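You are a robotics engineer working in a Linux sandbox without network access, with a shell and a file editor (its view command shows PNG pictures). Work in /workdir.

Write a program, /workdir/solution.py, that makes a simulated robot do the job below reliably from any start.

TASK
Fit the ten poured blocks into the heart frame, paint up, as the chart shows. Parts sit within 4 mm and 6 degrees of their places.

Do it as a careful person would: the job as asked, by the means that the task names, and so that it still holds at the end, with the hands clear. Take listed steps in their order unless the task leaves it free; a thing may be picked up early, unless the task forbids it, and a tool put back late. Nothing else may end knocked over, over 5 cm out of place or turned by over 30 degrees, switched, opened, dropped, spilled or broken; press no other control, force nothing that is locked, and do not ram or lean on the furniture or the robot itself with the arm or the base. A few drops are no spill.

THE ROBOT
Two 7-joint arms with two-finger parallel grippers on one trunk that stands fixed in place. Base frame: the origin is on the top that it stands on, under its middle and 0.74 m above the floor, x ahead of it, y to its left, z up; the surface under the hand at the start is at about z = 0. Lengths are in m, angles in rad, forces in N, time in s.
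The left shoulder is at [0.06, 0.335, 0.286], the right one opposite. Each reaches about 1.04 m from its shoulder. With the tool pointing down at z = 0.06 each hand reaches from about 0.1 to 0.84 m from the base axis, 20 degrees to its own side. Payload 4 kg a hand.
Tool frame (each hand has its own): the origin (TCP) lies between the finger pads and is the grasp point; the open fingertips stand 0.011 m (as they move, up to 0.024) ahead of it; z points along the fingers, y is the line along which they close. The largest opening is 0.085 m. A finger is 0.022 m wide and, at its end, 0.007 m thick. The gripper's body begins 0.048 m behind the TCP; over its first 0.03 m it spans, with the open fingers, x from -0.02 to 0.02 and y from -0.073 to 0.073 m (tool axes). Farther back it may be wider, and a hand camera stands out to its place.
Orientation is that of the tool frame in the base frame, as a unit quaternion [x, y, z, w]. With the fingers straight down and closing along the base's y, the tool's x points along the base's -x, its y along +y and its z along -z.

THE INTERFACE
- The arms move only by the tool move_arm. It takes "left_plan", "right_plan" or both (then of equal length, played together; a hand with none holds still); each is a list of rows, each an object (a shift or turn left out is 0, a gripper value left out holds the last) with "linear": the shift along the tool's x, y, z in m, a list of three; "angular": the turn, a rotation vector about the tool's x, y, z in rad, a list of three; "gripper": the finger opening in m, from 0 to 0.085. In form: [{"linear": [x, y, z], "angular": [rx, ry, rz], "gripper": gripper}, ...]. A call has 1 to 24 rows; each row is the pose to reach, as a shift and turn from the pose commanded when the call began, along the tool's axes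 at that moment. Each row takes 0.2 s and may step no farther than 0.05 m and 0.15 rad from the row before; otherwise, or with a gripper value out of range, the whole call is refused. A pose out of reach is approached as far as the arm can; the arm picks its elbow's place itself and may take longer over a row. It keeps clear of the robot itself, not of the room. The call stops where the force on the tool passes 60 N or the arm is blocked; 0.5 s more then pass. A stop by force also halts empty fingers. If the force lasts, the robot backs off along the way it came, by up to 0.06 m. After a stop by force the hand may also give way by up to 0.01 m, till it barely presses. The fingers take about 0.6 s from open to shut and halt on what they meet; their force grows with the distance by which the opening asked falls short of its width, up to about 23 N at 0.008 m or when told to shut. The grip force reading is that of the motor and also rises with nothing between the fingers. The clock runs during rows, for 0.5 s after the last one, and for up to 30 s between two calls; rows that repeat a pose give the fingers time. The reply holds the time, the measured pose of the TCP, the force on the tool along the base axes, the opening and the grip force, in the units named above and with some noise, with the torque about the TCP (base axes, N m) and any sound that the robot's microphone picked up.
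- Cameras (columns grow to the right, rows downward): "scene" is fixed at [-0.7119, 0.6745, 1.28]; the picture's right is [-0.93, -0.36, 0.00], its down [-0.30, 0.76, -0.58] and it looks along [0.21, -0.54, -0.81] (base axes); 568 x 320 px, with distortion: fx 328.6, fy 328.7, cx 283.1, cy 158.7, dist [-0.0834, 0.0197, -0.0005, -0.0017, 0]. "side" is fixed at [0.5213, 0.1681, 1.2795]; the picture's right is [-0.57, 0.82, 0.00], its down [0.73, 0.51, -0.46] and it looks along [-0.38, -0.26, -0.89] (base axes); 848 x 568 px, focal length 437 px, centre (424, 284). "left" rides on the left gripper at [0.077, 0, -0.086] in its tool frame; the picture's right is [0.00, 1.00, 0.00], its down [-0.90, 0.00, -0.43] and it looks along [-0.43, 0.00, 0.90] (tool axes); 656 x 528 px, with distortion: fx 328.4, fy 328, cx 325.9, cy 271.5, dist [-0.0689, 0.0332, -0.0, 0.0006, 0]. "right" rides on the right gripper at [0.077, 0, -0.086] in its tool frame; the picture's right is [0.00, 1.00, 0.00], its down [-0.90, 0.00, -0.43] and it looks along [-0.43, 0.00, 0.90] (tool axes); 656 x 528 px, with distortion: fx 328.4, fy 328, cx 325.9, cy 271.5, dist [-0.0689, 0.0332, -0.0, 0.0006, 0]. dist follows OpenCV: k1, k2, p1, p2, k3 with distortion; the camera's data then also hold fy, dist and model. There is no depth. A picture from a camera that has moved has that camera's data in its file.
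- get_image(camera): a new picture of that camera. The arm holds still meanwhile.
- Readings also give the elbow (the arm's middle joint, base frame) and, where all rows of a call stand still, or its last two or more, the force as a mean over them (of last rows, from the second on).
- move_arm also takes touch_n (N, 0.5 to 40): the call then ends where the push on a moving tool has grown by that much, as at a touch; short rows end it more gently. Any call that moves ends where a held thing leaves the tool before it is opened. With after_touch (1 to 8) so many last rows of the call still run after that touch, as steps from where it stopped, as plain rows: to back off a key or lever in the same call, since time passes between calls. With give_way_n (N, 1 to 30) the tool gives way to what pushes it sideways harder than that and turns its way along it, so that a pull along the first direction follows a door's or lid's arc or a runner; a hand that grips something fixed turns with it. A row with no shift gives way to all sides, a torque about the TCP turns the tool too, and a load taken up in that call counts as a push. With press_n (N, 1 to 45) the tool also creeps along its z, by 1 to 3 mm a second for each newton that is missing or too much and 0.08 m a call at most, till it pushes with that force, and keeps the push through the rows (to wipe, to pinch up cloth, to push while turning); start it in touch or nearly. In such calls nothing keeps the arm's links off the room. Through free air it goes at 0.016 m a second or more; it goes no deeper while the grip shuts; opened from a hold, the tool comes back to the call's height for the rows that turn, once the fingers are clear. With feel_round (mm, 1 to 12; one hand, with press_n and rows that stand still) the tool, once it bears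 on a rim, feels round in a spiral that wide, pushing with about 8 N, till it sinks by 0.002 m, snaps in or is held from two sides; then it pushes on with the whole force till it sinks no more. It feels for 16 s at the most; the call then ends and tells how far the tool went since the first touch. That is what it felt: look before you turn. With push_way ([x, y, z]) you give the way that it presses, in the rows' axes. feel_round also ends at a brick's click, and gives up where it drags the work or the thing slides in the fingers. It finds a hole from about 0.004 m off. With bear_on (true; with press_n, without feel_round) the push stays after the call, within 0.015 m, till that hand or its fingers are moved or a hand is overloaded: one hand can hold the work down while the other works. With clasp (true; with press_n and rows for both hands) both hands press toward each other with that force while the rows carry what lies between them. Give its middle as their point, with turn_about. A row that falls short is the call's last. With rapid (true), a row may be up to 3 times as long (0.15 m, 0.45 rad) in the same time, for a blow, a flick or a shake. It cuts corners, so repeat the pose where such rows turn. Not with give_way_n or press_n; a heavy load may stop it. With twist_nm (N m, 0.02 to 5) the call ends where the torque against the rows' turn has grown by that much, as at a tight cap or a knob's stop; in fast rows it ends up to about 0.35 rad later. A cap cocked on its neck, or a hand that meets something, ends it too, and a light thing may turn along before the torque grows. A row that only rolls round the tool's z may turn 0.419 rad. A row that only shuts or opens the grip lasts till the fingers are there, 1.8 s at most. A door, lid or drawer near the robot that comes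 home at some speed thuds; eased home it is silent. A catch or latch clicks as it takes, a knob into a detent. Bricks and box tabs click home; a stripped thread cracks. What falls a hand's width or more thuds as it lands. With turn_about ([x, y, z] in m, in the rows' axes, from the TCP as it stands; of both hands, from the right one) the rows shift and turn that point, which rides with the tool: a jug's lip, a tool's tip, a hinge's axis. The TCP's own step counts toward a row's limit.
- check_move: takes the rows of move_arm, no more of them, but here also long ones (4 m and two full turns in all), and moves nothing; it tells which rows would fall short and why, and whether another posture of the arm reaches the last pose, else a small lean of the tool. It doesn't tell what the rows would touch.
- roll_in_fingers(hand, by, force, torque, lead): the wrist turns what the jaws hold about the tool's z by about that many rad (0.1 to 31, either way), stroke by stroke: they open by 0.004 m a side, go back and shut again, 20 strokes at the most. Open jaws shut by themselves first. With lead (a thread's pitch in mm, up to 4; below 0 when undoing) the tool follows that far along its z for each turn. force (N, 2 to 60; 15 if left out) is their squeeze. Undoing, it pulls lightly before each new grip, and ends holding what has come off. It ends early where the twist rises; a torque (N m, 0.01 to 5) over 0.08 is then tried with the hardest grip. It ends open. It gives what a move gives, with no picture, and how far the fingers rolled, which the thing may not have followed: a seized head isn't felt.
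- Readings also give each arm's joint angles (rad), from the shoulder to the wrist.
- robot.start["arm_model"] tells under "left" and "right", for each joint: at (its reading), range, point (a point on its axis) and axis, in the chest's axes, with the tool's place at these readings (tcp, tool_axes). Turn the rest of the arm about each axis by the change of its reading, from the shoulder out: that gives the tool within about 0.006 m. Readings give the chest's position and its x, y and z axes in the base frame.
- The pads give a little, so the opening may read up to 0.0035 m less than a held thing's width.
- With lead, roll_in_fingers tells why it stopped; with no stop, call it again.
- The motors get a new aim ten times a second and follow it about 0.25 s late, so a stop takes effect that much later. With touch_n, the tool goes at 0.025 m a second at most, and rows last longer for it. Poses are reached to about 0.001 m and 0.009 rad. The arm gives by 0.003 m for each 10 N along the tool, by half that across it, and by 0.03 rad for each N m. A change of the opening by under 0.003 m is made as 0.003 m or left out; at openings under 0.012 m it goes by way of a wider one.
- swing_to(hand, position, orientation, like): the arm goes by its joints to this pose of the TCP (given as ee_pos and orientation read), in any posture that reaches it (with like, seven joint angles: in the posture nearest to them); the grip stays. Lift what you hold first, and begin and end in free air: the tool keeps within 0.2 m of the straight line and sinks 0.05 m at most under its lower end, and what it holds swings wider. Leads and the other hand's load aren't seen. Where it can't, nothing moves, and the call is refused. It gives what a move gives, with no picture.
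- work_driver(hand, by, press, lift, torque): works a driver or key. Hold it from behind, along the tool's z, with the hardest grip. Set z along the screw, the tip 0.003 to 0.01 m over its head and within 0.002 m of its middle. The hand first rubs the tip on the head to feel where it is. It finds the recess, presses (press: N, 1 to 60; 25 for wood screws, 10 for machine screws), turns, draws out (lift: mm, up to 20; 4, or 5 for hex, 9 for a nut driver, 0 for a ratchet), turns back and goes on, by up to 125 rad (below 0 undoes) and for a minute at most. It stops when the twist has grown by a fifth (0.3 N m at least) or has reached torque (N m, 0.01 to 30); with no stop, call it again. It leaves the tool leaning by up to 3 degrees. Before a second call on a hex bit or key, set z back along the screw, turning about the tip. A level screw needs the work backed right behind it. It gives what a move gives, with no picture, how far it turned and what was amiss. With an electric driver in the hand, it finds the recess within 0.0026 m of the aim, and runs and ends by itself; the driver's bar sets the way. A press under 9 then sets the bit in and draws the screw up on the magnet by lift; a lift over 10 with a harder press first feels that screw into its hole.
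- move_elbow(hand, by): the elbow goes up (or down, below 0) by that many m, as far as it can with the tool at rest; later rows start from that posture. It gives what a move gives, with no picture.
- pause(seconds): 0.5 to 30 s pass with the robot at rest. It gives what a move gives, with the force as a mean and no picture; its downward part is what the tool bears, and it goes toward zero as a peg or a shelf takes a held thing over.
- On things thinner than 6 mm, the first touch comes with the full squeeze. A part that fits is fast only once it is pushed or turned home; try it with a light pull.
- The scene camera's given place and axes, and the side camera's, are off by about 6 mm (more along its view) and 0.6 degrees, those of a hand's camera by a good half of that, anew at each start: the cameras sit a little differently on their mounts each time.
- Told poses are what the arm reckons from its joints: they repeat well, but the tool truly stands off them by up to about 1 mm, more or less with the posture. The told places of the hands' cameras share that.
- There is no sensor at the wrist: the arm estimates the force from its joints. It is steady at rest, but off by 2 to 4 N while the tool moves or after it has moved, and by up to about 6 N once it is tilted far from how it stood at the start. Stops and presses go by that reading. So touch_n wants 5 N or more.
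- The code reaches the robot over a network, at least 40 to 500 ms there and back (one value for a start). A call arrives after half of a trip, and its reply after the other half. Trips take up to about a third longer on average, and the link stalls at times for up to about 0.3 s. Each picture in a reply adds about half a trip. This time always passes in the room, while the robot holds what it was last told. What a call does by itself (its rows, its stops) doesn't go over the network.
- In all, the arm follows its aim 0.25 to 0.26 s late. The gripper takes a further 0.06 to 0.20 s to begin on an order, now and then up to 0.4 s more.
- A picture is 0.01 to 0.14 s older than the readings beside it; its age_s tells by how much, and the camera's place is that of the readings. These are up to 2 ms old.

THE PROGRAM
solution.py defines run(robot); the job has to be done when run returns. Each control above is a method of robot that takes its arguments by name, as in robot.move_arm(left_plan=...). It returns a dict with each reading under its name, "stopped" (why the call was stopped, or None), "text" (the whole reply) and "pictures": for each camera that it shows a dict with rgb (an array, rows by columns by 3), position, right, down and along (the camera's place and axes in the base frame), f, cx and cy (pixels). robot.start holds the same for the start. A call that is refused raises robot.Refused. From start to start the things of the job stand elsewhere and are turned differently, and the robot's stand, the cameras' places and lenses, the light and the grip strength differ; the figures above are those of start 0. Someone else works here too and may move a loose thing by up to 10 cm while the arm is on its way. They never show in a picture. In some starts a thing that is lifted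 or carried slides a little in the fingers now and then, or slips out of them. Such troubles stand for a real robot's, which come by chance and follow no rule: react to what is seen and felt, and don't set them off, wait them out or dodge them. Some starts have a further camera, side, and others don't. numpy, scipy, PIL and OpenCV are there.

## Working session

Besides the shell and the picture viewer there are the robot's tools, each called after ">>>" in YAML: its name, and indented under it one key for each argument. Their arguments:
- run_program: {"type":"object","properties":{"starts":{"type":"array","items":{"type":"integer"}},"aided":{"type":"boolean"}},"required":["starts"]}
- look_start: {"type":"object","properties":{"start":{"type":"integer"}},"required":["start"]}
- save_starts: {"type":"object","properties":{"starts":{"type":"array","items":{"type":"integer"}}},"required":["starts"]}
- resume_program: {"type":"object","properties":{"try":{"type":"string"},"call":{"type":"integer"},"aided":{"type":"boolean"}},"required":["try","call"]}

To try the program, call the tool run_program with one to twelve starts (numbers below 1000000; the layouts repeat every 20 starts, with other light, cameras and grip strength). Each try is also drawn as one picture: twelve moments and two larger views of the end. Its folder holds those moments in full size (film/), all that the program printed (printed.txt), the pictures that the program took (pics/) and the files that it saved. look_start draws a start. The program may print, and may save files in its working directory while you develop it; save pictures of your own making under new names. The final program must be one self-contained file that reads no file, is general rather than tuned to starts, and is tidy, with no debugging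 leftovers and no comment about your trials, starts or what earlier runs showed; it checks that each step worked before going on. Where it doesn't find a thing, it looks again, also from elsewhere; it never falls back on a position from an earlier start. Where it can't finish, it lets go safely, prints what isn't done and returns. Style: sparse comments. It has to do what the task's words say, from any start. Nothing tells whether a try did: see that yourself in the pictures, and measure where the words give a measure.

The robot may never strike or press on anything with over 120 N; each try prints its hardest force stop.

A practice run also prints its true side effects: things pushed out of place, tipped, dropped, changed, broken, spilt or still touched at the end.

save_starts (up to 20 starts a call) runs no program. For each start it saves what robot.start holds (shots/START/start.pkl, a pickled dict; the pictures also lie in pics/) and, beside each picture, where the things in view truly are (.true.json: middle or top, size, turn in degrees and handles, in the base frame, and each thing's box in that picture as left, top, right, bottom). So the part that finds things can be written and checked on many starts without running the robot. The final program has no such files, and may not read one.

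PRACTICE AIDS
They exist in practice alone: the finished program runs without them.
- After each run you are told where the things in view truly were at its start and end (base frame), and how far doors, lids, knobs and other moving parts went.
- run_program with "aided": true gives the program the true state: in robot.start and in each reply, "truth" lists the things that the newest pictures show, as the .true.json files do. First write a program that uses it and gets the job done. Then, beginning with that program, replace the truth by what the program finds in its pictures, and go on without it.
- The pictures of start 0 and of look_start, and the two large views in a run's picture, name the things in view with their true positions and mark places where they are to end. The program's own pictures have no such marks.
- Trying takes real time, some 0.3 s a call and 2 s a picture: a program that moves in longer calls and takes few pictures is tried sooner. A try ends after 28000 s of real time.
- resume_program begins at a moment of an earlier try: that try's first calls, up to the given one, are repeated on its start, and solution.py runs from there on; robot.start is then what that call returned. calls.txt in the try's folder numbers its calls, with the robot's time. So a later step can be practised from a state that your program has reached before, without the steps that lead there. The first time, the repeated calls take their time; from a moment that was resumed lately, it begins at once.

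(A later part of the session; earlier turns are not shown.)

View /workdir/v/a.png

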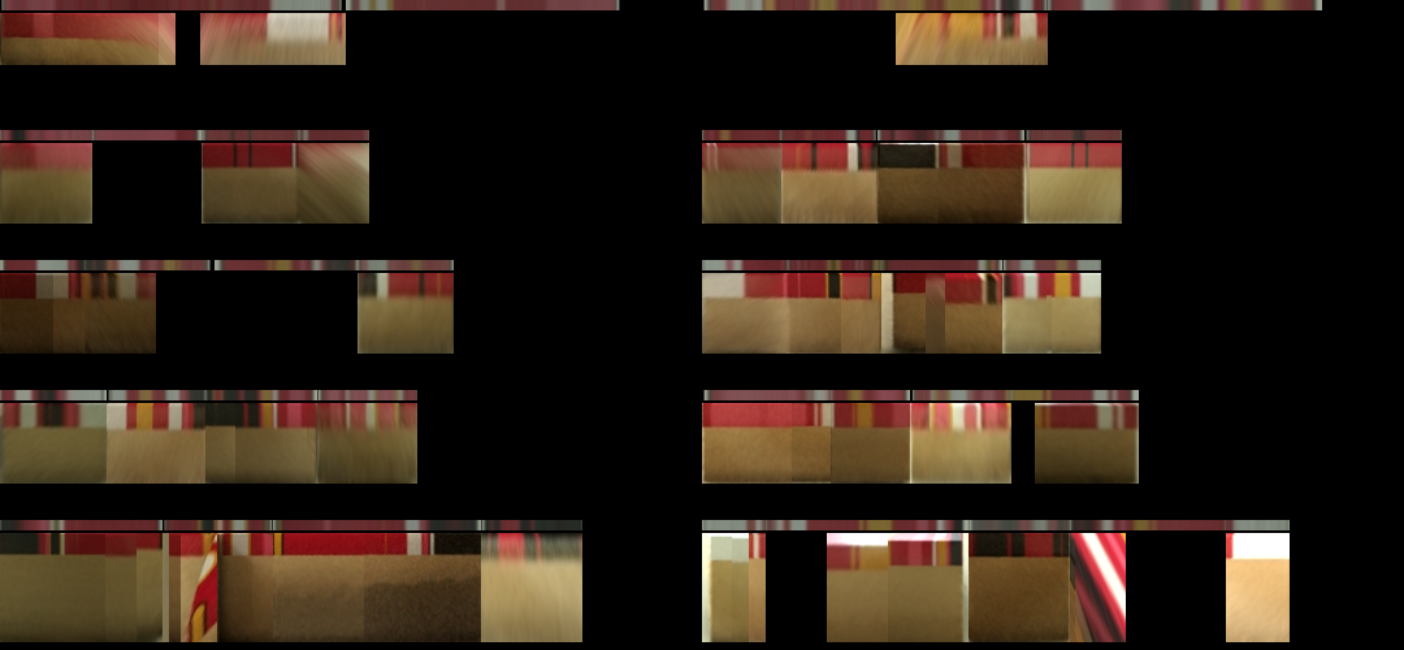

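```bash
cd /workdir && ls && ls dev runs && wc -l dev/p*.py && cat dev/p1_geometry.py
```

```text
dev
pics
runs
shots
solution.py
start0
v
dev:
base.py
blockfit.pkl
build.sh
cam.py
chartfit.pkl
chartp.npy
ed.py
explore005.py
fitblocks.py
fitchart.py
fitedges.py
fitframe.py
geo.py
m0.npy
mont.py
p1_geometry.py
p2_vision.py
p3_arm.py
p4_scene.py
p5_job.py
rp.py
src.py
sum.sh
t.py
t1.py
t2.py
tail.py
tpaint.py
tv1.py

runs:
002_start14
003_start0
004_start0
005_start0
006_start0
007_start0
007_start1
007_start2
007_start3
  213 dev/p1_geometry.py
  270 dev/p2_vision.py
  144 dev/p3_arm.py
  205 dev/p4_scene.py
  471 dev/p5_job.py
 1303 total
"""Fits the ten poured blocks into the heart frame, paint up, in the chart's order.

The paint pattern is read from the chart, and each block is known and measured by it. A block is
lowered into the frame where it has most room, slid home, and checked after it is let go.
"""
import itertools
from collections import Counter, namedtuple

import cv2
import numpy as np
from numpy.lib.stride_tricks import sliding_window_view
from numpy.linalg import inv, norm
from scipy.optimize import least_squares
from scipy.spatial import cKDTree
from scipy.spatial.transform import Rotation

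MM = 0.001

# The puzzle, in the frame's axes: origin in the middle of its top, y toward the lobes.
FRAME_HALF = np.array([108, 102]) * MM
FRAME_TOP, RECESS = 29 * MM, 9 * MM
LOBE, LOBE_RADIUS = np.array([37.1, 29.05]) * MM, 52.9 * MM
WIDTH, KERF, WALL_GAP = 35 * MM, 0.7 * MM, 1.1 * MM
LOW, MEDIUM, TALL = 20 * MM, 31 * MM, 42 * MM
# A cut is its y in the middle of the strip (mm) and its slope.
PIECES = (
    ("left low block", -2, None, None, LOW),
    ("right low block", 2, None, None, LOW),
    ("upper left medium block", -1, (43.0, 0.389), None, MEDIUM),
    ("middle left medium block", -1, (-1.2, -0.358), (43.0, 0.389), MEDIUM),
    ("lower left medium block", -1, None, (-1.2, -0.358), MEDIUM),
    ("upper right medium block", 1, (37.4, 0.418), None, MEDIUM),
    ("middle right medium block", 1, (-5.4, 0.475), (37.4, 0.418), MEDIUM),
    ("lower right medium block", 1, None, (-5.4, 0.475), MEDIUM),
    ("upper tall block", 0, (5.3, 0.504), None, TALL),
    ("lower tall block", 0, None, (5.3, 0.504), TALL),
)

# The chart, in its own axes: origin in the middle of the drawn heart, z out of the card.
CHART_SCALE, CHART_LINE = 1.374, 0.42 * MM
CHART_SLOPE, CHART_HEART_Z, CHART_DEPTH = np.radians(62), 0.127, 0.193
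CHART_CARD = (-0.15, 0.27), (-0.144, 0.156)


def pose(xyz=(0, 0, 0), yaw=0.0, pitch=0.0, roll=0.0):
    T = np.eye(4)
    T[:3, :3] = Rotation.from_euler("ZYX", [yaw, pitch, roll]).as_matrix()
    T[:3, 3] = xyz
    return T


def from_twist(v):
    T = np.eye(4)
    T[:3, :3] = Rotation.from_rotvec(v[3:]).as_matrix()
    T[:3, 3] = v[:3]
    return T


def to_twist(T):
    return np.r_[T[:3, 3], Rotation.from_matrix(T[:3, :3]).as_rotvec()]


def apply(T, points):
    """Carries points (3D, or 2D ones in the plane z = 0) by T."""
    points = np.asarray(points, float)
    return points @ T[:3, :points.shape[-1]].T + T[:3, 3]


def yaw_of(T):
    return np.arctan2(T[1, 0], T[0, 0])


def tilt_of(T):
    return np.arccos(np.clip(T[2, 2], -1, 1))


def wrap(angle):
    return (angle + np.pi) % (2 * np.pi) - np.pi


def levelled(T, z):
    return pose((T[0, 3], T[1, 3], z), yaw_of(T))


def lifted(T, dz):
    return pose((0, 0, dz)) @ T


def grid(xs, ys):
    return np.stack(np.meshgrid(xs, ys), -1)


def at_z(points, z):
    return np.c_[points, np.full(len(points), z)]


def heart_outline(inset):
    r = LOBE_RADIUS - inset
    angles = np.linspace(-np.pi / 4, np.arccos(-LOBE[0] / r), 36)
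    lobe = LOBE + r * np.c_[np.cos(angles), np.sin(angles)]
    return np.vstack([[0, LOBE[1] - LOBE[0] - r * np.sqrt(2)], lobe, lobe[-2::-1] * [-1, 1]])


def clip(polygon, normal, limit):
    """The part of a polygon where normal . p <= limit."""
    over = polygon @ normal - limit
    kept = []
    for a, b, da, db in zip(polygon, np.roll(polygon, -1, 0), over, np.roll(over, -1)):
        if da <= 0:
            kept.append(a)
        if da * db < 0:
            kept.append(a + (b - a) * da / (da - db))
    return np.array(kept)


def outside(polygon, points):
    """Signed distance of 2D points from a polygon, positive outside it."""
    edge = np.roll(polygon, -1, 0) - polygon
    dx, dy = points[..., None, 0] - polygon[:, 0], points[..., None, 1] - polygon[:, 1]
    t = np.clip((dx * edge[:, 0] + dy * edge[:, 1]) / (edge ** 2).sum(1), 0, 1)
    distance = np.sqrt(((dx - t * edge[:, 0]) ** 2 + (dy - t * edge[:, 1]) ** 2).min(-1))
    crossed = ((dy >= 0) != (dy >= edge[:, 1])) & ((dy * edge[:, 0] - dx * edge[:, 1]) * edge[:, 1] > 0)
    return np.where(crossed.sum(-1) % 2, -distance, distance)


def along(polygon, step, corner=0.0):
    """Points and outward normals round an anticlockwise polygon, kept that far from its corners."""
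    edge = np.roll(polygon, -1, 0) - polygon
    length = norm(edge, axis=1)
    way = edge / length[:, None]
    ends = np.r_[0, np.cumsum(length)]
    s = np.arange(step / 2, ends[-1], step)
    corners = ends[:-1][(way * np.roll(way, 1, 0)).sum(1) < 0.95]
    s = s[np.abs(wrap((s[:, None] - corners) * 2 * np.pi / ends[-1])).min(1) * ends[-1] / (2 * np.pi) >= corner]
    k = np.searchsorted(ends, s) - 1
    return polygon[k] + way[k] * (s - ends[k])[:, None], way[k][:, ::-1] * [1, -1]


OPENING = heart_outline(0)
FRAME_OUTLINE = FRAME_HALF * np.array([[-1, -1], [1, -1], [1, 1], [-1, 1]])


class Block:
    """A piece of the heart. Its origin is on its top, where the fingers take it."""
    CELLS = (1.2 * MM, 0.5 * MM)

    def __init__(self, name, strip, lower, upper, height):
        self.name, self.strip, self.height = name, strip, height
        x = strip * (WIDTH + KERF)
        outline = heart_outline(WALL_GAP)
        for side in (1, -1):
            if strip != 2 * side:
                outline = clip(outline, np.array([side, 0]), side * x + WIDTH / 2)
        for side, cut in ((-1, lower), (1, upper)):
            if cut:
                normal = side * np.array([-cut[1], 1]) / np.hypot(1, cut[1])
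                outline = clip(outline, normal, normal @ [x, cut[0] * MM] - KERF / 2)
        y = LOBE[1]
        if abs(strip) < 2:
            sides = [outline[np.abs(outline[:, 0] - x - s * WIDTH / 2) < 1e-6, 1] for s in (1, -1)]
            y = (max(s.min() for s in sides) + min(s.max() for s in sides)) / 2
        self.home = pose((x, y, height - RECESS))
        self.outline = outline - [x, y]
        self.rim = np.vstack([self.outline, along(self.outline, 3 * MM)[0]])
        low, high = self.outline.min(0), self.outline.max(0)
        self.grids = [grid(np.arange(low[0], high[0], c), np.arange(low[1], high[1], c)) for c in self.CELLS]
        self.depths = [-outside(self.outline, g) for g in self.grids]
        top = np.vstack([self.rim, self.grids[0][::5, ::5][self.depths[0][::5, ::5] > 0]])
        self.shell = np.vstack([at_z(top, 0)] + [at_z(self.rim, -height * k / 3) for k in (1, 2, 3)])
        self.paint = None
        self.pose = None

    def corners(self, T, depth=None):
        return apply(T, np.vstack([at_z(self.outline, 0), at_z(self.outline, -(depth or self.height))]))


def finger_reach(opening):
    """How far the fingertips stand ahead of the TCP."""
    return 11 * MM + np.sqrt((57.15 * MM) ** 2 - (opening / 2 - 5.6 * MM) ** 2) - 43.64 * MM


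def finger_boxes(opening):
    """Boxes (low corner, high corner) round the two fingers, in the tool's axes."""
    y, z = opening / 2 / MM, finger_reach(opening) / MM
    right = np.array([[[-11, y, z - 7], [11, y + 7.5, z]],
                      [[-11, y, z - 36], [11, y + 14, z - 7]],
                      [[-18, y - 4, z - 68], [18, y + 33, z - 36]]]) * MM
    return np.vstack([right, np.sort(right * [1, -1, 1], axis=1)])


def finger_parts(opening):
    """Convex sets of points that cover what the hand's camera sees of the fingers."""
    y, z = opening / 2 / MM, finger_reach(opening) / MM
    pad = [(y + 1, z - 1), (y + 7, z - 1), (y + 12, z - 11), (y + 12, z - 40), (y + 1, z - 40)]
    links = [(y + 1, z - 38), (y + 13, z - 38), (y + 33, z - 43), (y + 48, z - 80), (8, z - 80)]
    return [np.array([(x, side * b, c) for x in (-11, 11) for b, c in part]) * MM
            for side in (1, -1) for part in (pad, links)]


BODY_BOXES = np.array([[[-20, -70, -95], [20, 70, -48]],
                       [[-56, -18, -120], [-28, 18, -79]],
                       [[-39, -25, -150], [39, 25, -94]], [[-25, -39, -150], [25, 39, -94]],
                       [[-46, -30, -340], [46, 30, -150]], [[-30, -46, -340], [30, 46, -150]],
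                       [[30, -8, -124], [70, 8, -100]], [[63, -22, -114], [100, 22, -79]],
                       [[30, -46, -205], [82, 46, -126]]]) * MM


def box_gap(boxes, points):
    """Least signed distance between points and boxes."""
    if not len(points):
        return np.inf
    over = np.maximum(boxes[:, None, 0] - points, points - boxes[:, None, 1])
    return (norm(np.maximum(over, 0), axis=2) + np.minimum(over.max(2), 0)).min()
```

```bash
cd /workdir && cat dev/p2_vision.py
```

```text
Fit = namedtuple("Fit", "pose score seen spread")


class View:
    """A hand camera's picture, with the camera's pose and the place of the fingers in it."""

    def __init__(self, picture, mount, tool, opening):
        self.rgb = np.asarray(picture["rgb"], np.float32)[..., :3]
        self.pose = tool @ mount
        self.f = np.array([picture["f"], picture.get("fy", picture["f"])])
        self.middle = np.array([picture["cx"], picture["cy"]])
        self.dist = np.array(picture.get("dist", np.zeros(5)), float)
        self.tool = tool
        inside = np.pad(np.ones(np.subtract(self.rgb.shape[:2], 4), np.uint8), 2)
        self.free = self.hide(inside, [apply(tool, part) for part in finger_parts(opening)], 5)

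    def rays(self, pixels):
        K = np.array([[self.f[0], 0, self.middle[0]], [0, self.f[1], self.middle[1]], [0, 0, 1]])
        flat = cv2.undistortPoints(np.asarray(pixels, float).reshape(-1, 1, 2), K, self.dist)[:, 0]
        return (at_z(flat, 1) @ self.pose[:3, :3].T).reshape(np.shape(pixels)[:-1] + (3,))

    def on_level(self, pixels, z):
        rays = self.rays(pixels)
        return self.pose[:3, 3] + rays * (z - self.pose[2, 3]) / np.minimum(rays[..., 2:], -1e-3)

    def project(self, points):
        q = apply(inv(self.pose), points)
        x, y = np.clip(np.moveaxis(q[..., :2] / np.maximum(q[..., 2:], 1e-4), -1, 0), -2, 2)
        k1, k2, p1, p2, k3 = self.dist
        r2 = x * x + y * y
        rim = np.minimum(r2, 2.2)
        gain = 1 + rim * (k1 + rim * (k2 + rim * k3))
        bent = np.stack([x * gain + 2 * p1 * x * y + p2 * (r2 + 2 * x * x),
                         y * gain + 2 * p2 * x * y + p1 * (r2 + 2 * y * y)], -1)
        return (bent * self.f + self.middle).astype(np.float32)

    def sample(self, pixels, image=None):
        image = self.rgb if image is None else image
        return cv2.remap(image, pixels[..., 0], pixels[..., 1], cv2.INTER_LINEAR)

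    def pixel_size(self, T):
        return max(apply(inv(self.pose), T[:3, 3])[2], 0.05) / self.f[0]

    def hide(self, mask, solids, margin=2):
        """The mask without the silhouettes of these sets of points."""
        mask = mask.copy()
        for points in solids:
            if apply(inv(self.pose), points)[:, 2].max() > 0.02:
                hull = cv2.convexHull(np.round(self.project(points)).astype(np.int32))
                cv2.fillConvexPoly(mask, hull, 0)
                cv2.polylines(mask, [hull], True, 0, margin)
        return mask

    def redness(self):
        r, g, b = np.moveaxis(cv2.GaussianBlur(self.rgb, (0, 0), 0.8), -1, 0)
        return np.clip(((r - g) - 1.5 * np.maximum(g - b, 0)) / (r + 15) * 4 - 0.8, 0, 1)


def plane_motion(view, T, points):
    """How points of the plane T seem to move in it (n x 2 x 6) when T moves by a small twist."""
    x, y = points.T
    eye = apply(inv(T), view.pose[:3, 3])
    o, i = np.zeros(len(x)), np.ones(len(x))
    motion = np.stack([np.c_[i, o, o, o, o, -y], np.c_[o, i, o, o, o, x]], 1)
    return motion + ((points - eye[:2]) / eye[2])[:, :, None] * np.c_[o, o, i, y, -x, o][:, None]


def step_toward(T, prior, sigma, J, misfit, weight):
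    """One Gauss-Newton step; gives the new pose and its standard deviations."""
    H = (J.T * weight) @ J + np.diag(1 / sigma ** 2)
    step = np.linalg.solve(H, (J.T * weight) @ misfit - to_twist(inv(prior) @ T) / sigma ** 2)
    return T @ from_twist(step), step, np.sqrt(np.diag(inv(H)))


def fit_edges(view, prior, sigma, points, normals, mask, reaches, contrast):
    """Fits a flat outline to the first edges met from its pale side, to which the normals point."""
    T, spread = prior, sigma
    pixel = view.pixel_size(T)
    ahead = normals[:, ::-1] * [1, -1]
    for reach in reaches:
        reach = max(reach, 2 * pixel)
        s = np.arange(reach + 2 * pixel, -reach - 2 * pixel, -pixel / 2)
        lines = points[:, None] + normals[:, None] * s[:, None]
        profile = sum(view.sample(view.project(apply(T, lines + ahead[:, None] * k * pixel))) for k in (-1.5, 0, 1.5))
        profile = cv2.GaussianBlur(profile, (7, 1), 1.0)
        rate = norm(np.gradient(profile, axis=1), axis=2) * 2 / (norm(profile[:, :3].mean(1), axis=1)[:, None] + 30)
        peaks = (rate[:, 3:-3] > contrast) & (rate[:, 3:-3] >= rate[:, 2:-4]) & (rate[:, 3:-3] > rate[:, 4:-2])
        k, n = peaks.argmax(1) + 3, np.arange(len(points))
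        before, top, after = rate[n, k - 1], rate[n, k], rate[n, k + 1]
        offset = s[k] - pixel / 4 * (before - after) / np.minimum(before - 2 * top + after, -1e-9)
        seen = view.sample(view.project(apply(T, lines[:, [0, len(s) // 2 - 2]])), mask).min(1) > 0
        found = seen & peaks.any(1)
        if found.sum() < 20:
            return Fit(prior, 0.0, seen.mean(), sigma)
        J = np.einsum("ni,nij->nj", normals[found], plane_motion(view, T, points[found]))
        misfit = offset[found]
        for scale in (reach / 2, reach / 4, reach / 6):
            weight = 1 / (1 + (misfit / max(scale, pixel / 3)) ** 2) ** 2 / pixel ** 2
            T, step, spread = step_toward(T, prior, sigma, J, misfit, weight)
            misfit = misfit - J @ step
    return Fit(T, (np.abs(misfit) < 0.8 * pixel).sum() / seen.sum(), seen.mean(), spread)


def soften(image, mask, sigma):
    """Gaussian blur within a mask."""
    blurred = cv2.GaussianBlur(np.dstack([image * mask[..., None], mask]), (0, 0), sigma, borderType=cv2.BORDER_CONSTANT)
    return blurred[..., :-1] / (blurred[..., -1:] + 1e-6)


def fit_paint(view, block, prior, sigma, mask, start=None):
    """Fits a block's top to the picture by its paint; the score is their band-passed correlation."""
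    T, score, seen, spread = prior if start is None else start, 0.0, 0.0, sigma
    pixel = view.pixel_size(T)
    stages = [(0, 2.0, 6), (0, 1.0, 4)] + [(1, 1.2, 5)] * int(pixel < 0.8 * MM)
    for level, smooth, rounds in stages:
        cell, points = Block.CELLS[level], block.grids[level]
        inner = block.depths[level] > 1.2 * MM + pixel
        for _ in range(rounds):
            pixels = view.project(apply(T, points))
            rgb = view.sample(pixels)
            used = inner & (view.sample(pixels, mask) > 0) & (rgb.min(2) < 245)
            seen = used.sum() / inner.sum()
            if seen < 0.25 or apply(inv(T), view.pose[:3, 3])[2] < 0.02:
                return Fit(prior, 0.0, seen, sigma)
            m = used.astype(np.float32)
            wanted = soften(block.paint[level], m, np.hypot(smooth, pixel / cell))
            got = soften(rgb, m, np.hypot(smooth, 0.5 * MM / cell))
            both = np.dstack([wanted, got])
            wanted, got = np.split(both - soften(both, m, 4 * smooth), 2, 2)
            sums = soften(np.dstack([(wanted * wanted).sum(2), (got * got).sum(2)]), m, 5 * MM / cell)
            mean = sums[used].mean(0) + 1e-3
            gain = np.sqrt((sums[..., 1] + 0.2 * mean[1]) / (sums[..., 0] + 0.2 * mean[0]))
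            got = got / gain[..., None]
            score = (wanted * got)[used].sum() / (norm(wanted[used]) * norm(got[used]) + 1e-6)
            slope = np.stack(np.gradient(wanted, cell, axis=(1, 0)), -1)[used]
            misfit = (wanted - got)[used]
            energy = soften(((wanted - got) ** 2).sum(2, keepdims=True), m, 2 * smooth)[used][:, 0]
            noise = np.sqrt(energy.mean()) + 0.5
            weight = np.repeat(1 / (1 + energy / (2 * noise) ** 2), 3) / (noise * 6 * smooth) ** 2
            J = (slope @ plane_motion(view, T, points[used])).reshape(-1, 6)
            T, step, spread = step_toward(T, prior, sigma, J, misfit.ravel(), weight)
            if np.abs(step * [1, 1, 1, 0.04, 0.04, 0.04]).max() < 0.06 * cell * smooth:
                break
        if score < 0.4:
            break
    return Fit(T, float(score), seen, spread)


class PaintSearch:
    """Finds blocks round a spot by trying each one's paint at all turns and shifts."""
    CELL, HALF, SHIFT, TURNS = 2 * MM, 29, 12, 48

    def __init__(self, blocks):
        span = np.arange(-self.HALF, self.HALF + 1) * self.CELL
        self.yaws = np.arange(self.TURNS) * 2 * np.pi / self.TURNS
        self.masks, self.paints = {}, {}
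        for block in blocks:
            cells = np.array([apply(pose(yaw=-yaw), grid(span, span))[..., :2] for yaw in self.yaws])
            cells = ((cells - block.grids[0][0, 0]) / Block.CELLS[0]).astype(np.float32).reshape(self.TURNS, -1, 2)
            inner = (block.depths[0] > 1.5 * MM).astype(np.float32)
            mask = (cv2.remap(inner, cells, None, cv2.INTER_LINEAR) > 0.9).astype(np.float32)
            paint = cv2.remap(soften(block.paint[0], inner, 2.0), cells, None, cv2.INTER_LINEAR) * mask[..., None]
            paint -= mask[..., None] * paint.sum(1, keepdims=True) / mask.sum(1)[:, None, None]
            paint = np.moveaxis(paint, 2, 1).reshape(self.TURNS, -1)
            self.masks[block], self.paints[block] = mask, paint / norm(paint, axis=1, keepdims=True)

    def guesses(self, view, spot, blocks, count=2):
        """The best (score, block, pose) of each block whose top is level with the spot."""
        span = np.arange(-2 * (self.HALF + self.SHIFT), 2 * (self.HALF + self.SHIFT) + 2) * self.CELL / 2
        patch = view.sample(view.project(apply(pose(spot), grid(span, span))))
        patch = cv2.GaussianBlur(patch, (0, 0), 1.6)[::2, ::2]
        side, shifts = 2 * self.HALF + 1, 2 * self.SHIFT + 1
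        windows = sliding_window_view(patch, (side, side), (0, 1)).reshape(shifts ** 2, 3, -1)
        squares = (windows ** 2).sum(1)
        found = []
        for block in blocks:
            mask = self.masks[block]
            sums = (windows.reshape(-1, side ** 2) @ mask.T).reshape(shifts ** 2, 3, -1)
            energy = squares @ mask.T - (sums ** 2).sum(1) / mask.sum(1) + 100 * mask.sum(1)
            match = windows.reshape(shifts ** 2, -1) @ self.paints[block].T / np.sqrt(energy)
            for _ in range(count):
                at, turn = np.unravel_index(match.argmax(), match.shape)
                shift = (np.array([at % shifts, at // shifts]) - self.SHIFT) * self.CELL
                found.append((match[at, turn], block, pose(spot + np.r_[shift, 0], self.yaws[turn])))
                match[:, np.abs(wrap(self.yaws - self.yaws[turn])) < 0.5] = -1
        return found


def frame_edges():
    heart, outward = along(OPENING, 4 * MM, 4 * MM)
    border, inward = along(FRAME_OUTLINE, 4 * MM, 12 * MM)
    return np.vstack([heart, border]), np.vstack([outward, -inward])


def fit_frame(view, prior, mask, loose, reaches=(5 * MM, 2.5 * MM, 1 * MM, 0.8 * MM)):
    sigma = np.array([0.01, 0.01, 0.7 * MM * loose, 0.003 * loose, 0.003 * loose, 0.1])
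    return fit_edges(view, levelled(prior, FRAME_TOP), sigma, *frame_edges(), mask, reaches, 0.03)


def search_frame(view, free, solids, loose):
    """Looks for a pale, colourless plate with a coloured heart in it, and with these solids on it."""
    cell = 4 * MM
    xs, ys = np.arange(-0.05, 0.75, cell), np.arange(-0.7, 0.7, cell)
    pixels = view.project(apply(pose((0, 0, FRAME_TOP)), grid(xs, ys)))
    rgb = view.sample(pixels, cv2.GaussianBlur(view.rgb, (0, 0), 1.0))
    seen = view.sample(pixels, free) > 0
    if seen.sum() < 2000:
        return None
    warmth = (rgb[..., 0] - rgb[..., 2]) / (rgb.sum(2) + 20)
    table = np.median(warmth[seen])
    pale = (np.clip((table - warmth) / 0.04, -1, 1) * seen * (rgb.sum(2) > 120)).astype(np.float32)
    span = np.arange(-38, 39) * cell
    heart, plate = outside(OPENING, grid(span, span)) < 0, outside(FRAME_OUTLINE, grid(span, span))
    shape = np.where(heart, -1.0, np.where(plate < 0, 1.0, -0.7 * (plate < 0.02))).astype(np.float32)
    guesses = []
    for degrees in range(0, 360, 4):
        turned = cv2.warpAffine(shape, cv2.getRotationMatrix2D((38, 38), -degrees, 1), shape.shape)
        _, best, _, (i, j) = cv2.minMaxLoc(cv2.matchTemplate(pale, turned, cv2.TM_CCORR))
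        guesses.append((best, pose((xs[i + 38], ys[j + 38], FRAME_TOP), np.radians(degrees))))
    guesses.sort(key=lambda guess: -guess[0])
    fits = [fit_frame(view, T, view.hide(free, [apply(T, solid) for solid in solids]), loose,
                      (9 * MM, 6 * MM, 3 * MM, 1.5 * MM, 1 * MM)) for _, T in guesses[:6]]
    best = max(fits, key=lambda fit: fit.score)
    return best if best.score > 0.7 and best.seen > 0.35 else None


def chart_pose(x, y, yaw):
    return pose((x, y, CHART_HEART_Z), yaw - np.pi / 2, 0, CHART_SLOPE)


def search_chart(view):
    """Looks for a large red heart on a leaning card that faces the robot."""
    red = cv2.GaussianBlur(view.redness(), (0, 0), 2) - 0.3
    red[view.free == 0] = 0
    cells = grid(*[np.arange(-0.12, 0.121, 0.012)] * 2).reshape(-1, 2)
    distance = outside(heart_outline(WALL_GAP), cells)
    near = (distance > -0.03) & (distance < 0.02)
    cells, sign = cells[near] * CHART_SCALE, np.where(distance[near] < 0, 1.0, -1.5)

    def best_of(xs, ys, yaws):
        places = at_z(grid(xs, ys).reshape(-1, 2), 0)
        scores = np.array([view.sample(view.project(places[:, None] + apply(chart_pose(0, 0, yaw), cells)), red) @ sign
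                           for yaw in yaws])
        turn, at = np.unravel_index(scores.argmax(), scores.shape)
        return places[at, 0], places[at, 1], yaws[turn], scores.max()

    x, y, yaw, _ = best_of(np.arange(0.3, 0.9, 0.012), np.arange(-0.55, 0.55, 0.012), np.linspace(-0.2, 0.2, 3))
    fine = np.linspace(-1, 1, 21)
    x, y, yaw, score = best_of(x + 0.02 * fine, y + 0.02 * fine, yaw + 0.15 * fine)
    return score / np.abs(sign).sum(), chart_pose(x, y, yaw)


def fit_chart(view, prior, blocks):
    """Fits first the drawn heart's outline, then all its cuts."""
    sigma = np.array([0.02, 0.02, 0.02, 0.1, 0.1, 0.1])
    points, normals = along(heart_outline(WALL_GAP + CHART_LINE), 2 * MM, 3 * MM)
    rough = fit_edges(view, prior, sigma, points * CHART_SCALE, normals, view.free,
                      np.array([12, 9, 6, 3, 1.5]) * MM, 0.08)
    drawn = [(b.home[:2, 3], *along(b.outline, 2 * MM, 3 * MM)) for b in blocks]
    points = np.vstack([(home + p - n * CHART_LINE) * CHART_SCALE for home, p, n in drawn])
    normals = np.vstack([n for _, _, n in drawn])
    return rough._replace(pose=fit_edges(view, rough.pose, sigma, points, normals, view.free, [0.8 * MM] * 2, 0.08).pose)


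def read_paint(view, chart, blocks):
    for block in blocks:
        block.paint = [view.sample(view.project(apply(chart, (points + block.home[:2, 3]) * CHART_SCALE)))
                       for points in block.grids]
```

```bash
cd /workdir && cat dev/p3_arm.py dev/p4_scene.py
```

```text
# A stance is the tool's x, y, z, its yaw (unwound) and its lean about the line of closing.
DOWN = np.diag([-1.0, 1.0, -1.0, 1.0])
WRIST, REACH = 0.31, (0.25, 0.72)


class Setback(Exception):
    """A step did not work; it may be tried again."""


def tool_at(stance):
    return pose(stance[:3], stance[3], stance[4]) @ DOWN


def stance_of(tool):
    return np.r_[tool[:3, 3], Rotation.from_matrix((tool @ DOWN)[:3, :3]).as_euler("ZYX")[:2]]


def raised(stance, dz):
    return stance + [0, 0, dz, 0, 0]


def stance_for(T, held):
    """The stance that brings a thing, held at that pose in the tool, to the pose T."""
    stance = stance_of(T @ inv(held))
    stance[:3] += T[:3, 3] - (tool_at(stance) @ held)[:3, 3]
    return stance


def in_steps(stances, step, turn):
    steps = []
    for a, b in zip(stances, stances[1:]):
        count = int(max(norm((b - a)[:3]) / step, norm((b - a)[3:]) / turn) + 0.999)
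        steps.extend(np.linspace(a, b, max(count, 1) + 1)[1:])
    return steps


class Arm:
    def __init__(self, robot, name):
        self.robot, self.name, self.side = robot, name, 1 if name == "left" else -1
        joints = np.array(robot.start["arm_model"][name]["point"]) + robot.start["chest position"]
        self.shoulder = np.r_[joints[0, :2], joints[1, 2]]
        self.read(robot.start)
        picture = robot.start["pictures"][name]
        camera = pose(picture["position"])
        camera[:3, :3] = Rotation.from_matrix(np.c_[picture["right"], picture["down"], picture["along"]]).as_matrix()
        self.mount, self.calibrated = inv(self.tool) @ camera, False

    def read(self, reply):
        self.tool = pose(reply[self.name + "_ee_pos"])
        self.tool[:3, :3] = Rotation.from_quat(reply[self.name + "_orientation"]).as_matrix()
        self.opening = reply[self.name + "_grip_width"]
        self.stance = self.unwound(stance_of(self.tool), reply[self.name + "_joint angles"][6])

    def wrist(self, stance):
        return apply(tool_at(stance), [0, 0, -WRIST]) - self.shoulder

    def roll(self, stance):
        """The angle that the last joint takes, roughly."""
        x, y, _ = self.wrist(stance)
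        return np.pi - self.side * (stance[3] - np.arctan2(y, x))

    def unwound(self, stance, roll=0.0):
        turns = np.round((self.roll(stance) - roll) / (2 * np.pi))
        return stance + [0, 0, 0, self.side * 2 * np.pi * turns, 0]

    def upright(self, point, roll):
        """A stance with the fingers straight down, as near to the point as the arm reaches."""
        way = point[:2] - self.shoulder[:2]
        rise = point[2] + WRIST - self.shoulder[2]
        radius = np.clip(norm(way), REACH[0] + 0.02, np.sqrt((REACH[1] - 0.03) ** 2 - rise ** 2))
        yaw = np.arctan2(way[1], way[0]) + self.side * (np.pi - roll)
        return np.r_[self.shoulder[:2] + way * radius / norm(way), point[2], yaw, 0]

    def strain(self, stance):
        """How awkward a stance is; infinite where it is out of reach."""
        wrist = self.wrist(stance)
        spare = min(norm(wrist) - REACH[0], REACH[1] - norm(wrist))
        if spare < 0:
            return np.inf
        nearest = np.clip(-self.shoulder[:2] @ wrist[:2] / (wrist[:2] @ wrist[:2]), 0, 1)
        past_mast = norm(self.shoulder[:2] + nearest * wrist[:2])
        return 20 * max(0.05 - spare, 0) + 60 * max(0.14 - past_mast, 0) + 5 * max(abs(self.roll(stance)) - 2.6, 0)

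    def arc(self, start, goal, bulge):
        """Stances round the shoulder from one stance to another."""
        ends = [stance[:2] - self.shoulder[:2] for stance in (start, goal)]
        t = np.linspace(0, 1, 7)
        radius = np.interp(t, [0, 1], [norm(end) for end in ends]) + bulge * np.sin(np.pi * t)
        angle = np.interp(t, [0, 1], [np.arctan2(end[1], end[0]) for end in ends])
        stances = np.linspace(start, goal, len(t))
        stances[:, :2] = self.shoulder[:2] + radius[:, None] * np.c_[np.cos(angle), np.sin(angle)]
        return stances

    def rows(self, stances, **extra):
        rows, last = [], np.zeros(3)
        for stance in stances:
            twist = to_twist(inv(self.tool) @ tool_at(stance))
            axis = twist[3:] / (norm(twist[3:]) + 1e-12)
            last = twist[3:] + axis * 2 * np.pi * np.round((last - twist[3:]) @ axis / (2 * np.pi))
            rows.append(dict(linear=twist[:3].tolist(), angular=last.tolist(), **extra))
        return {self.name + "_plan": rows}

    def reaches(self, stances):
        picked = [stances[int(k)] for k in np.linspace(0, len(stances) - 1, min(len(stances), 24)).round()]
        try:
            return "fall short" not in self.robot.check_move(**self.rows(picked))["text"]
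        except self.robot.Refused:
            return False

    def follow(self, stances, step=0.04, opening=None, **guards):
        """Moves through the stances; tells whether the arm got there without being stopped."""
        extra = {} if opening is None else {"gripper": float(opening)}
        while len(stances):
            steps = in_steps([self.stance, *stances], step, min(0.125, 8 * step))
            now, stances = steps[:23], steps[23:]
            reply = self.robot.move_arm(**self.rows(now, **extra), **guards)
            self.read(reply)
            if reply["stopped"] or np.abs((self.stance - now[-1]) * [1, 1, 1, 0.1, 0.1]).max() > 0.008:
                return False
        return True

    def grip(self, opening):
        self.read(self.robot.move_arm(**{self.name + "_plan": [{"gripper": float(opening)}] * 2}))

    def view(self):
        picture = self.robot.get_image(camera=self.name)["pictures"][self.name]
        return View(picture, self.mount, self.tool, self.opening)


def fit_mount(sightings):
    """The twist from the camera's assumed pose to its true one, from (view, fit) pairs of the frame."""
    corners = FRAME_OUTLINE * 0.7
    seen = [(view.pose, apply(inv(view.pose) @ fit.pose, corners)) for view, fit in sightings]
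    first = sightings[0][1].pose

    def misfit(v):
        frame = apply(pose((v[6], v[7], FRAME_TOP), v[8]), corners)
        errors = [(apply(camera @ from_twist(v[:6]), points) - frame) / [1, 1, 2] for camera, points in seen]
        return np.r_[np.ravel(errors), v[:3] * 0.15, v[3:6] * 0.08] / MM

    best = least_squares(misfit, np.r_[np.zeros(6), first[:2, 3], yaw_of(first)], x_scale=0.01)
    return from_twist(best.x[:6]), np.sqrt((best.fun[:-6] ** 2).mean()) * MM


TOLERANCE = 3.5 * MM, np.radians(5)
# How far a block's pose may stray from the one expected: three shifts and three turns.
FLAT = np.array([0.005, 0.005, 0.0001, 0.002, 0.002, 0.1])
LEVEL = np.array([0.005, 0.005, 0.0004, 0.004, 0.004, 0.1])
ANY_TILT = np.array([0.01, 0.01, 0.01, 0.15, 0.15, 0.2])
GRIPPED = np.array([0.001, 0.003, 0.0001, 0.002, 0.002, 0.02])
SLID = np.array([0.001, 0.002, 0.004, 0.15, 0.005, 0.02])


def post(x, y, radius, height):
    angles = np.arange(16) * np.pi / 8
    ring = [x, y] + radius * np.c_[np.cos(angles), np.sin(angles)]
    return np.vstack([at_z(ring, z) for z in np.arange(height, 0, -0.015)] + [[x, y, height]])


def frame_shell():
    top = grid(*[np.linspace(-half, half, 28) for half in FRAME_HALF]).reshape(-1, 2)
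    top = np.vstack([top[outside(OPENING, top) > 0], along(OPENING, 3 * MM)[0]])
    return np.vstack([at_z(top, 0), at_z(along(FRAME_OUTLINE, 6 * MM)[0], -FRAME_TOP / 2)])


class Scene:
    """Where the things are, as far as the pictures have shown."""
    FRAME_SHELL = frame_shell()

    def __init__(self):
        self.blocks = [Block(*piece) for piece in PIECES]
        self.frame = self.chart = self.search = self.held = None
        self.frame_seen = False
        self.measured = set()
        self.strangers = []
        self.fixed = post(0, 0, 0.05, 0.13)

    def set_chart(self, chart):
        self.chart = chart
        card = apply(chart, grid(*[np.linspace(*span, 24) for span in CHART_CARD]).reshape(-1, 2))
        back = apply(pose(yaw=yaw_of(chart)), [0, 1, 0])
        behind = card + back * (CHART_DEPTH - (card @ back - (card @ back).min()))[:, None] * (1 - card[:, 2:] / card[:, 2].max())
        self.chart_shell = np.vstack([card, behind, (card + behind) / 2])
        self.fixed = np.vstack([post(0, 0, 0.05, 0.13), self.chart_shell])

    def standing(self, but=None):
        return [b for b in self.blocks if b.pose is not None and b is not but and b is not self.held]

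    def in_frame(self, but=None):
        return [b for b in self.standing(but) if self.on_frame(b.pose[:3, 3])]

    def on_frame(self, point):
        return self.frame is not None and (np.abs(apply(inv(self.frame), point)[:2]) < FRAME_HALF).all()

    def placed(self, block):
        if block.pose is None or block is self.held:
            return False
        off = inv(self.frame @ block.home) @ block.pose
        middle = (block.outline.min(0) + block.outline.max(0)) / 2
        shift = apply(off, middle)[:2] - middle
        return (norm(shift) < TOLERANCE[0] and abs(yaw_of(off)) < TOLERANCE[1]
                and apply(off, block.outline)[:, 2].max() < 4 * MM)

    def obstacles(self, but=None):
        points = [self.fixed] + [apply(b.pose, b.shell) for b in self.standing(but)]
        points += [post(*spot[:2], 0.035, spot[2] + 0.015) for spot in self.strangers]
        return np.vstack(points + ([] if self.frame is None else [apply(self.frame, self.FRAME_SHELL)]))

    def mask(self, view, block=None):
        """Where the picture is not hidden by the hand or by blocks that reach higher than this one."""
        level = FRAME_TOP if block is None else block.pose[2, 3] + 3 * MM
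        others = [b for b in self.blocks if b.pose is not None and b is not block and b.pose[2, 3] > level]
        solids = [b.corners(b.pose, min(b.height, b.pose[2, 3] - level + 3 * MM)) for b in others]
        return view.hide(view.free, solids)

    def observe(self, view, calibrated):
        self.measured = set()
        self.track_frame(view, calibrated)
        for block in self.standing():
            self.track_block(view, block, calibrated)
        if self.search is not None:
            self.find_blocks(view)

    def track_frame(self, view, calibrated):
        loose = 1.0 if calibrated else 6.0
        fit = None
        if self.frame is not None:
            mask = self.mask(view)
            fit = fit_frame(view, self.frame, mask, loose)
            if fit.seen < 0.2:
                self.frame_seen = False
                return
        if fit is None or fit.score < 0.6:
            solids = [b.corners(inv(self.frame) @ b.pose, b.height - RECESS) for b in self.in_frame()]
            free = view.hide(view.free, [self.held.corners(self.held.pose)] if self.held else [])
            fit = search_frame(view, free, solids, loose)
        self.frame_seen = fit is not None and fit.spread[:2].max() < 1.5 * MM * loose
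        if self.frame_seen:
            for block in self.in_frame():
                block.pose = fit.pose @ inv(self.frame) @ block.pose
            self.frame = fit.pose

    def resting(self, block, T):
        """The pose with its height and tilt set right, if the block stands on the table or in the recess."""
        if self.on_frame(T[:3, 3]):
            level = self.frame @ levelled(inv(self.frame) @ T, block.height - RECESS)
        else:
            level = levelled(T, block.height)
        return level if np.abs(apply(inv(level) @ T, block.outline)[:, 2]).max() < 5.5 * MM else T

    def track_block(self, view, block, calibrated):
        framed = self.on_frame(block.pose[:3, 3])
        near = view.pixel_size(block.pose) < 0.9 * MM and calibrated
        if framed and not (self.frame_seen and near):
            return
        mask = self.mask(view, block)
        fit = fit_paint(view, block, self.resting(block, block.pose), FLAT if framed else LEVEL, mask)
        if near and fit.score < 0.96 and fit.seen > 0.7:
            free = fit_paint(view, block, block.pose, ANY_TILT, mask)
            if free.score > fit.score + 0.04 and self.resting(block, free.pose) is free.pose:
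                fit = free
        if fit.score > 0.8 and fit.seen > 0.5:
            block.pose = fit.pose
            if near:
                self.measured.add(block)
        elif fit.score < 0.55 and fit.seen > 0.8 and near and not (framed and self.held):
            block.pose = None

    def red_spots(self, view):
        """The places of painted things in the picture that are not known."""
        solids = [b.corners(b.pose) for b in self.blocks if b.pose is not None] + [self.chart_shell]
        free = view.hide(view.free, solids, 9)
        red = cv2.morphologyEx((view.redness() > 0.5).astype(np.uint8) * free, cv2.MORPH_OPEN, np.ones((2, 2)))
        size = max(int(0.012 * view.f[0] / view.pose[2, 3]), 3)
        count, labels = cv2.connectedComponents(cv2.dilate(red, cv2.getStructuringElement(cv2.MORPH_ELLIPSE, (size, size))))
        spots = []
        for label in range(1, count):
            pixels = np.argwhere((labels == label) & (red > 0))[:, ::-1]
            points = view.on_level(pixels, MEDIUM)
            spot = (points.min(0) + points.max(0)) / 2
            area = len(pixels) * view.pixel_size(pose(spot)) ** 2
            if area > 120 * MM ** 2 and -0.15 < spot[0] < 0.72 and abs(spot[1]) < 0.72:
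                spots.append(spot)
        return spots, free

    def find_blocks(self, view):
        spots, free = self.red_spots(view)
        for spot in spots:
            missing = [b for b in self.blocks if b.pose is None]
            if missing:
                self.identify(view, view.project(spot), missing)
        if all(b.pose is not None for b in self.blocks):
            self.strangers = []
            return
        spots, _ = self.red_spots(view)
        unseen = [s for s in self.strangers if not view.sample(view.project(post(*s[:2], 0.02, s[2])[None]), view.free).all()]
        known = [b.pose[:3, 3] for b in self.standing()] + spots
        self.strangers = spots + [s for s in unseen if all(norm((s - k)[:2]) > 0.04 for k in known)]

    def identify(self, view, pixel, missing):
        floor = FRAME_TOP - RECESS / 2 if self.on_frame(view.on_level(pixel, MEDIUM + FRAME_TOP)) else 0
        guesses = []
        for height in {b.height for b in missing}:
            spot = view.on_level(pixel, floor + height)
            guesses += self.search.guesses(view, spot, [b for b in missing if b.height == height])
        guesses.sort(key=lambda guess: -guess[0])
        sigma = ANY_TILT if floor else LEVEL * 4
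        fits = [(fit_paint(view, block, T, sigma, view.free), block) for _, block, T in guesses[:5]]
        fit, block = max(fits, key=lambda pair: pair[0].score * (pair[0].seen > 0.7))
        if fit.score > 0.88 and fit.seen > 0.7:
            block.pose = self.resting(block, fit.pose)

    def gaps(self, block, offsets):
        """The least gap round a block that is set into the frame at these offsets from its place."""
        places = block.home[:2, 3] + offsets[:, None]
        gaps = [-outside(OPENING, block.rim + places), outside(block.outline, OPENING - places)]
        for other in self.in_frame(block):
            outline = apply(inv(self.frame) @ other.pose, other.outline)[:, :2]
            if outside(outline, block.rim + block.home[:2, 3]).min() < 0.015:
                gaps += [outside(outline, block.rim + places), outside(block.outline, outline - places)]
        return np.hstack(gaps).min(1)

    def best_offset(self, block, span, merit):
        best = np.zeros(2)
        for step, count in ((span / 6, 6), (span / 24, 4)):
            offsets = best + grid(*[np.arange(-count, count + 1) * step] * 2).reshape(-1, 2)
            gaps = self.gaps(block, offsets)
            k = merit(offsets, gaps).argmax()
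            best = offsets[k]
        return best, gaps[k]

    def entry(self, block):
        """The offset at which a block has most room to go in, and that room."""
        return self.best_offset(block, 6 * MM, lambda offsets, gaps: np.minimum(gaps, 3 * MM) - 0.08 * norm(offsets, axis=1))

    def seat(self, block):
        """The offset at which a block leaves most room for those still to come."""
        later = [b for b in self.blocks if b.strip == block.strip and b is not block and not self.placed(b)]
        away = np.sign(sum(np.sign(block.home[1, 3] - b.home[1, 3]) for b in later))
        push = np.array([np.sign(block.strip), 0.6 * away])

        def merit(offsets, gaps):
            distance = norm(offsets, axis=1)
            return (offsets @ push - 0.15 * distance + 6 * np.minimum(gaps - 0.15 * MM, 0)
                    - 3 * np.maximum(distance - 2.3 * MM, 0))

        return self.best_offset(block, 3 * MM, merit)[0]
```

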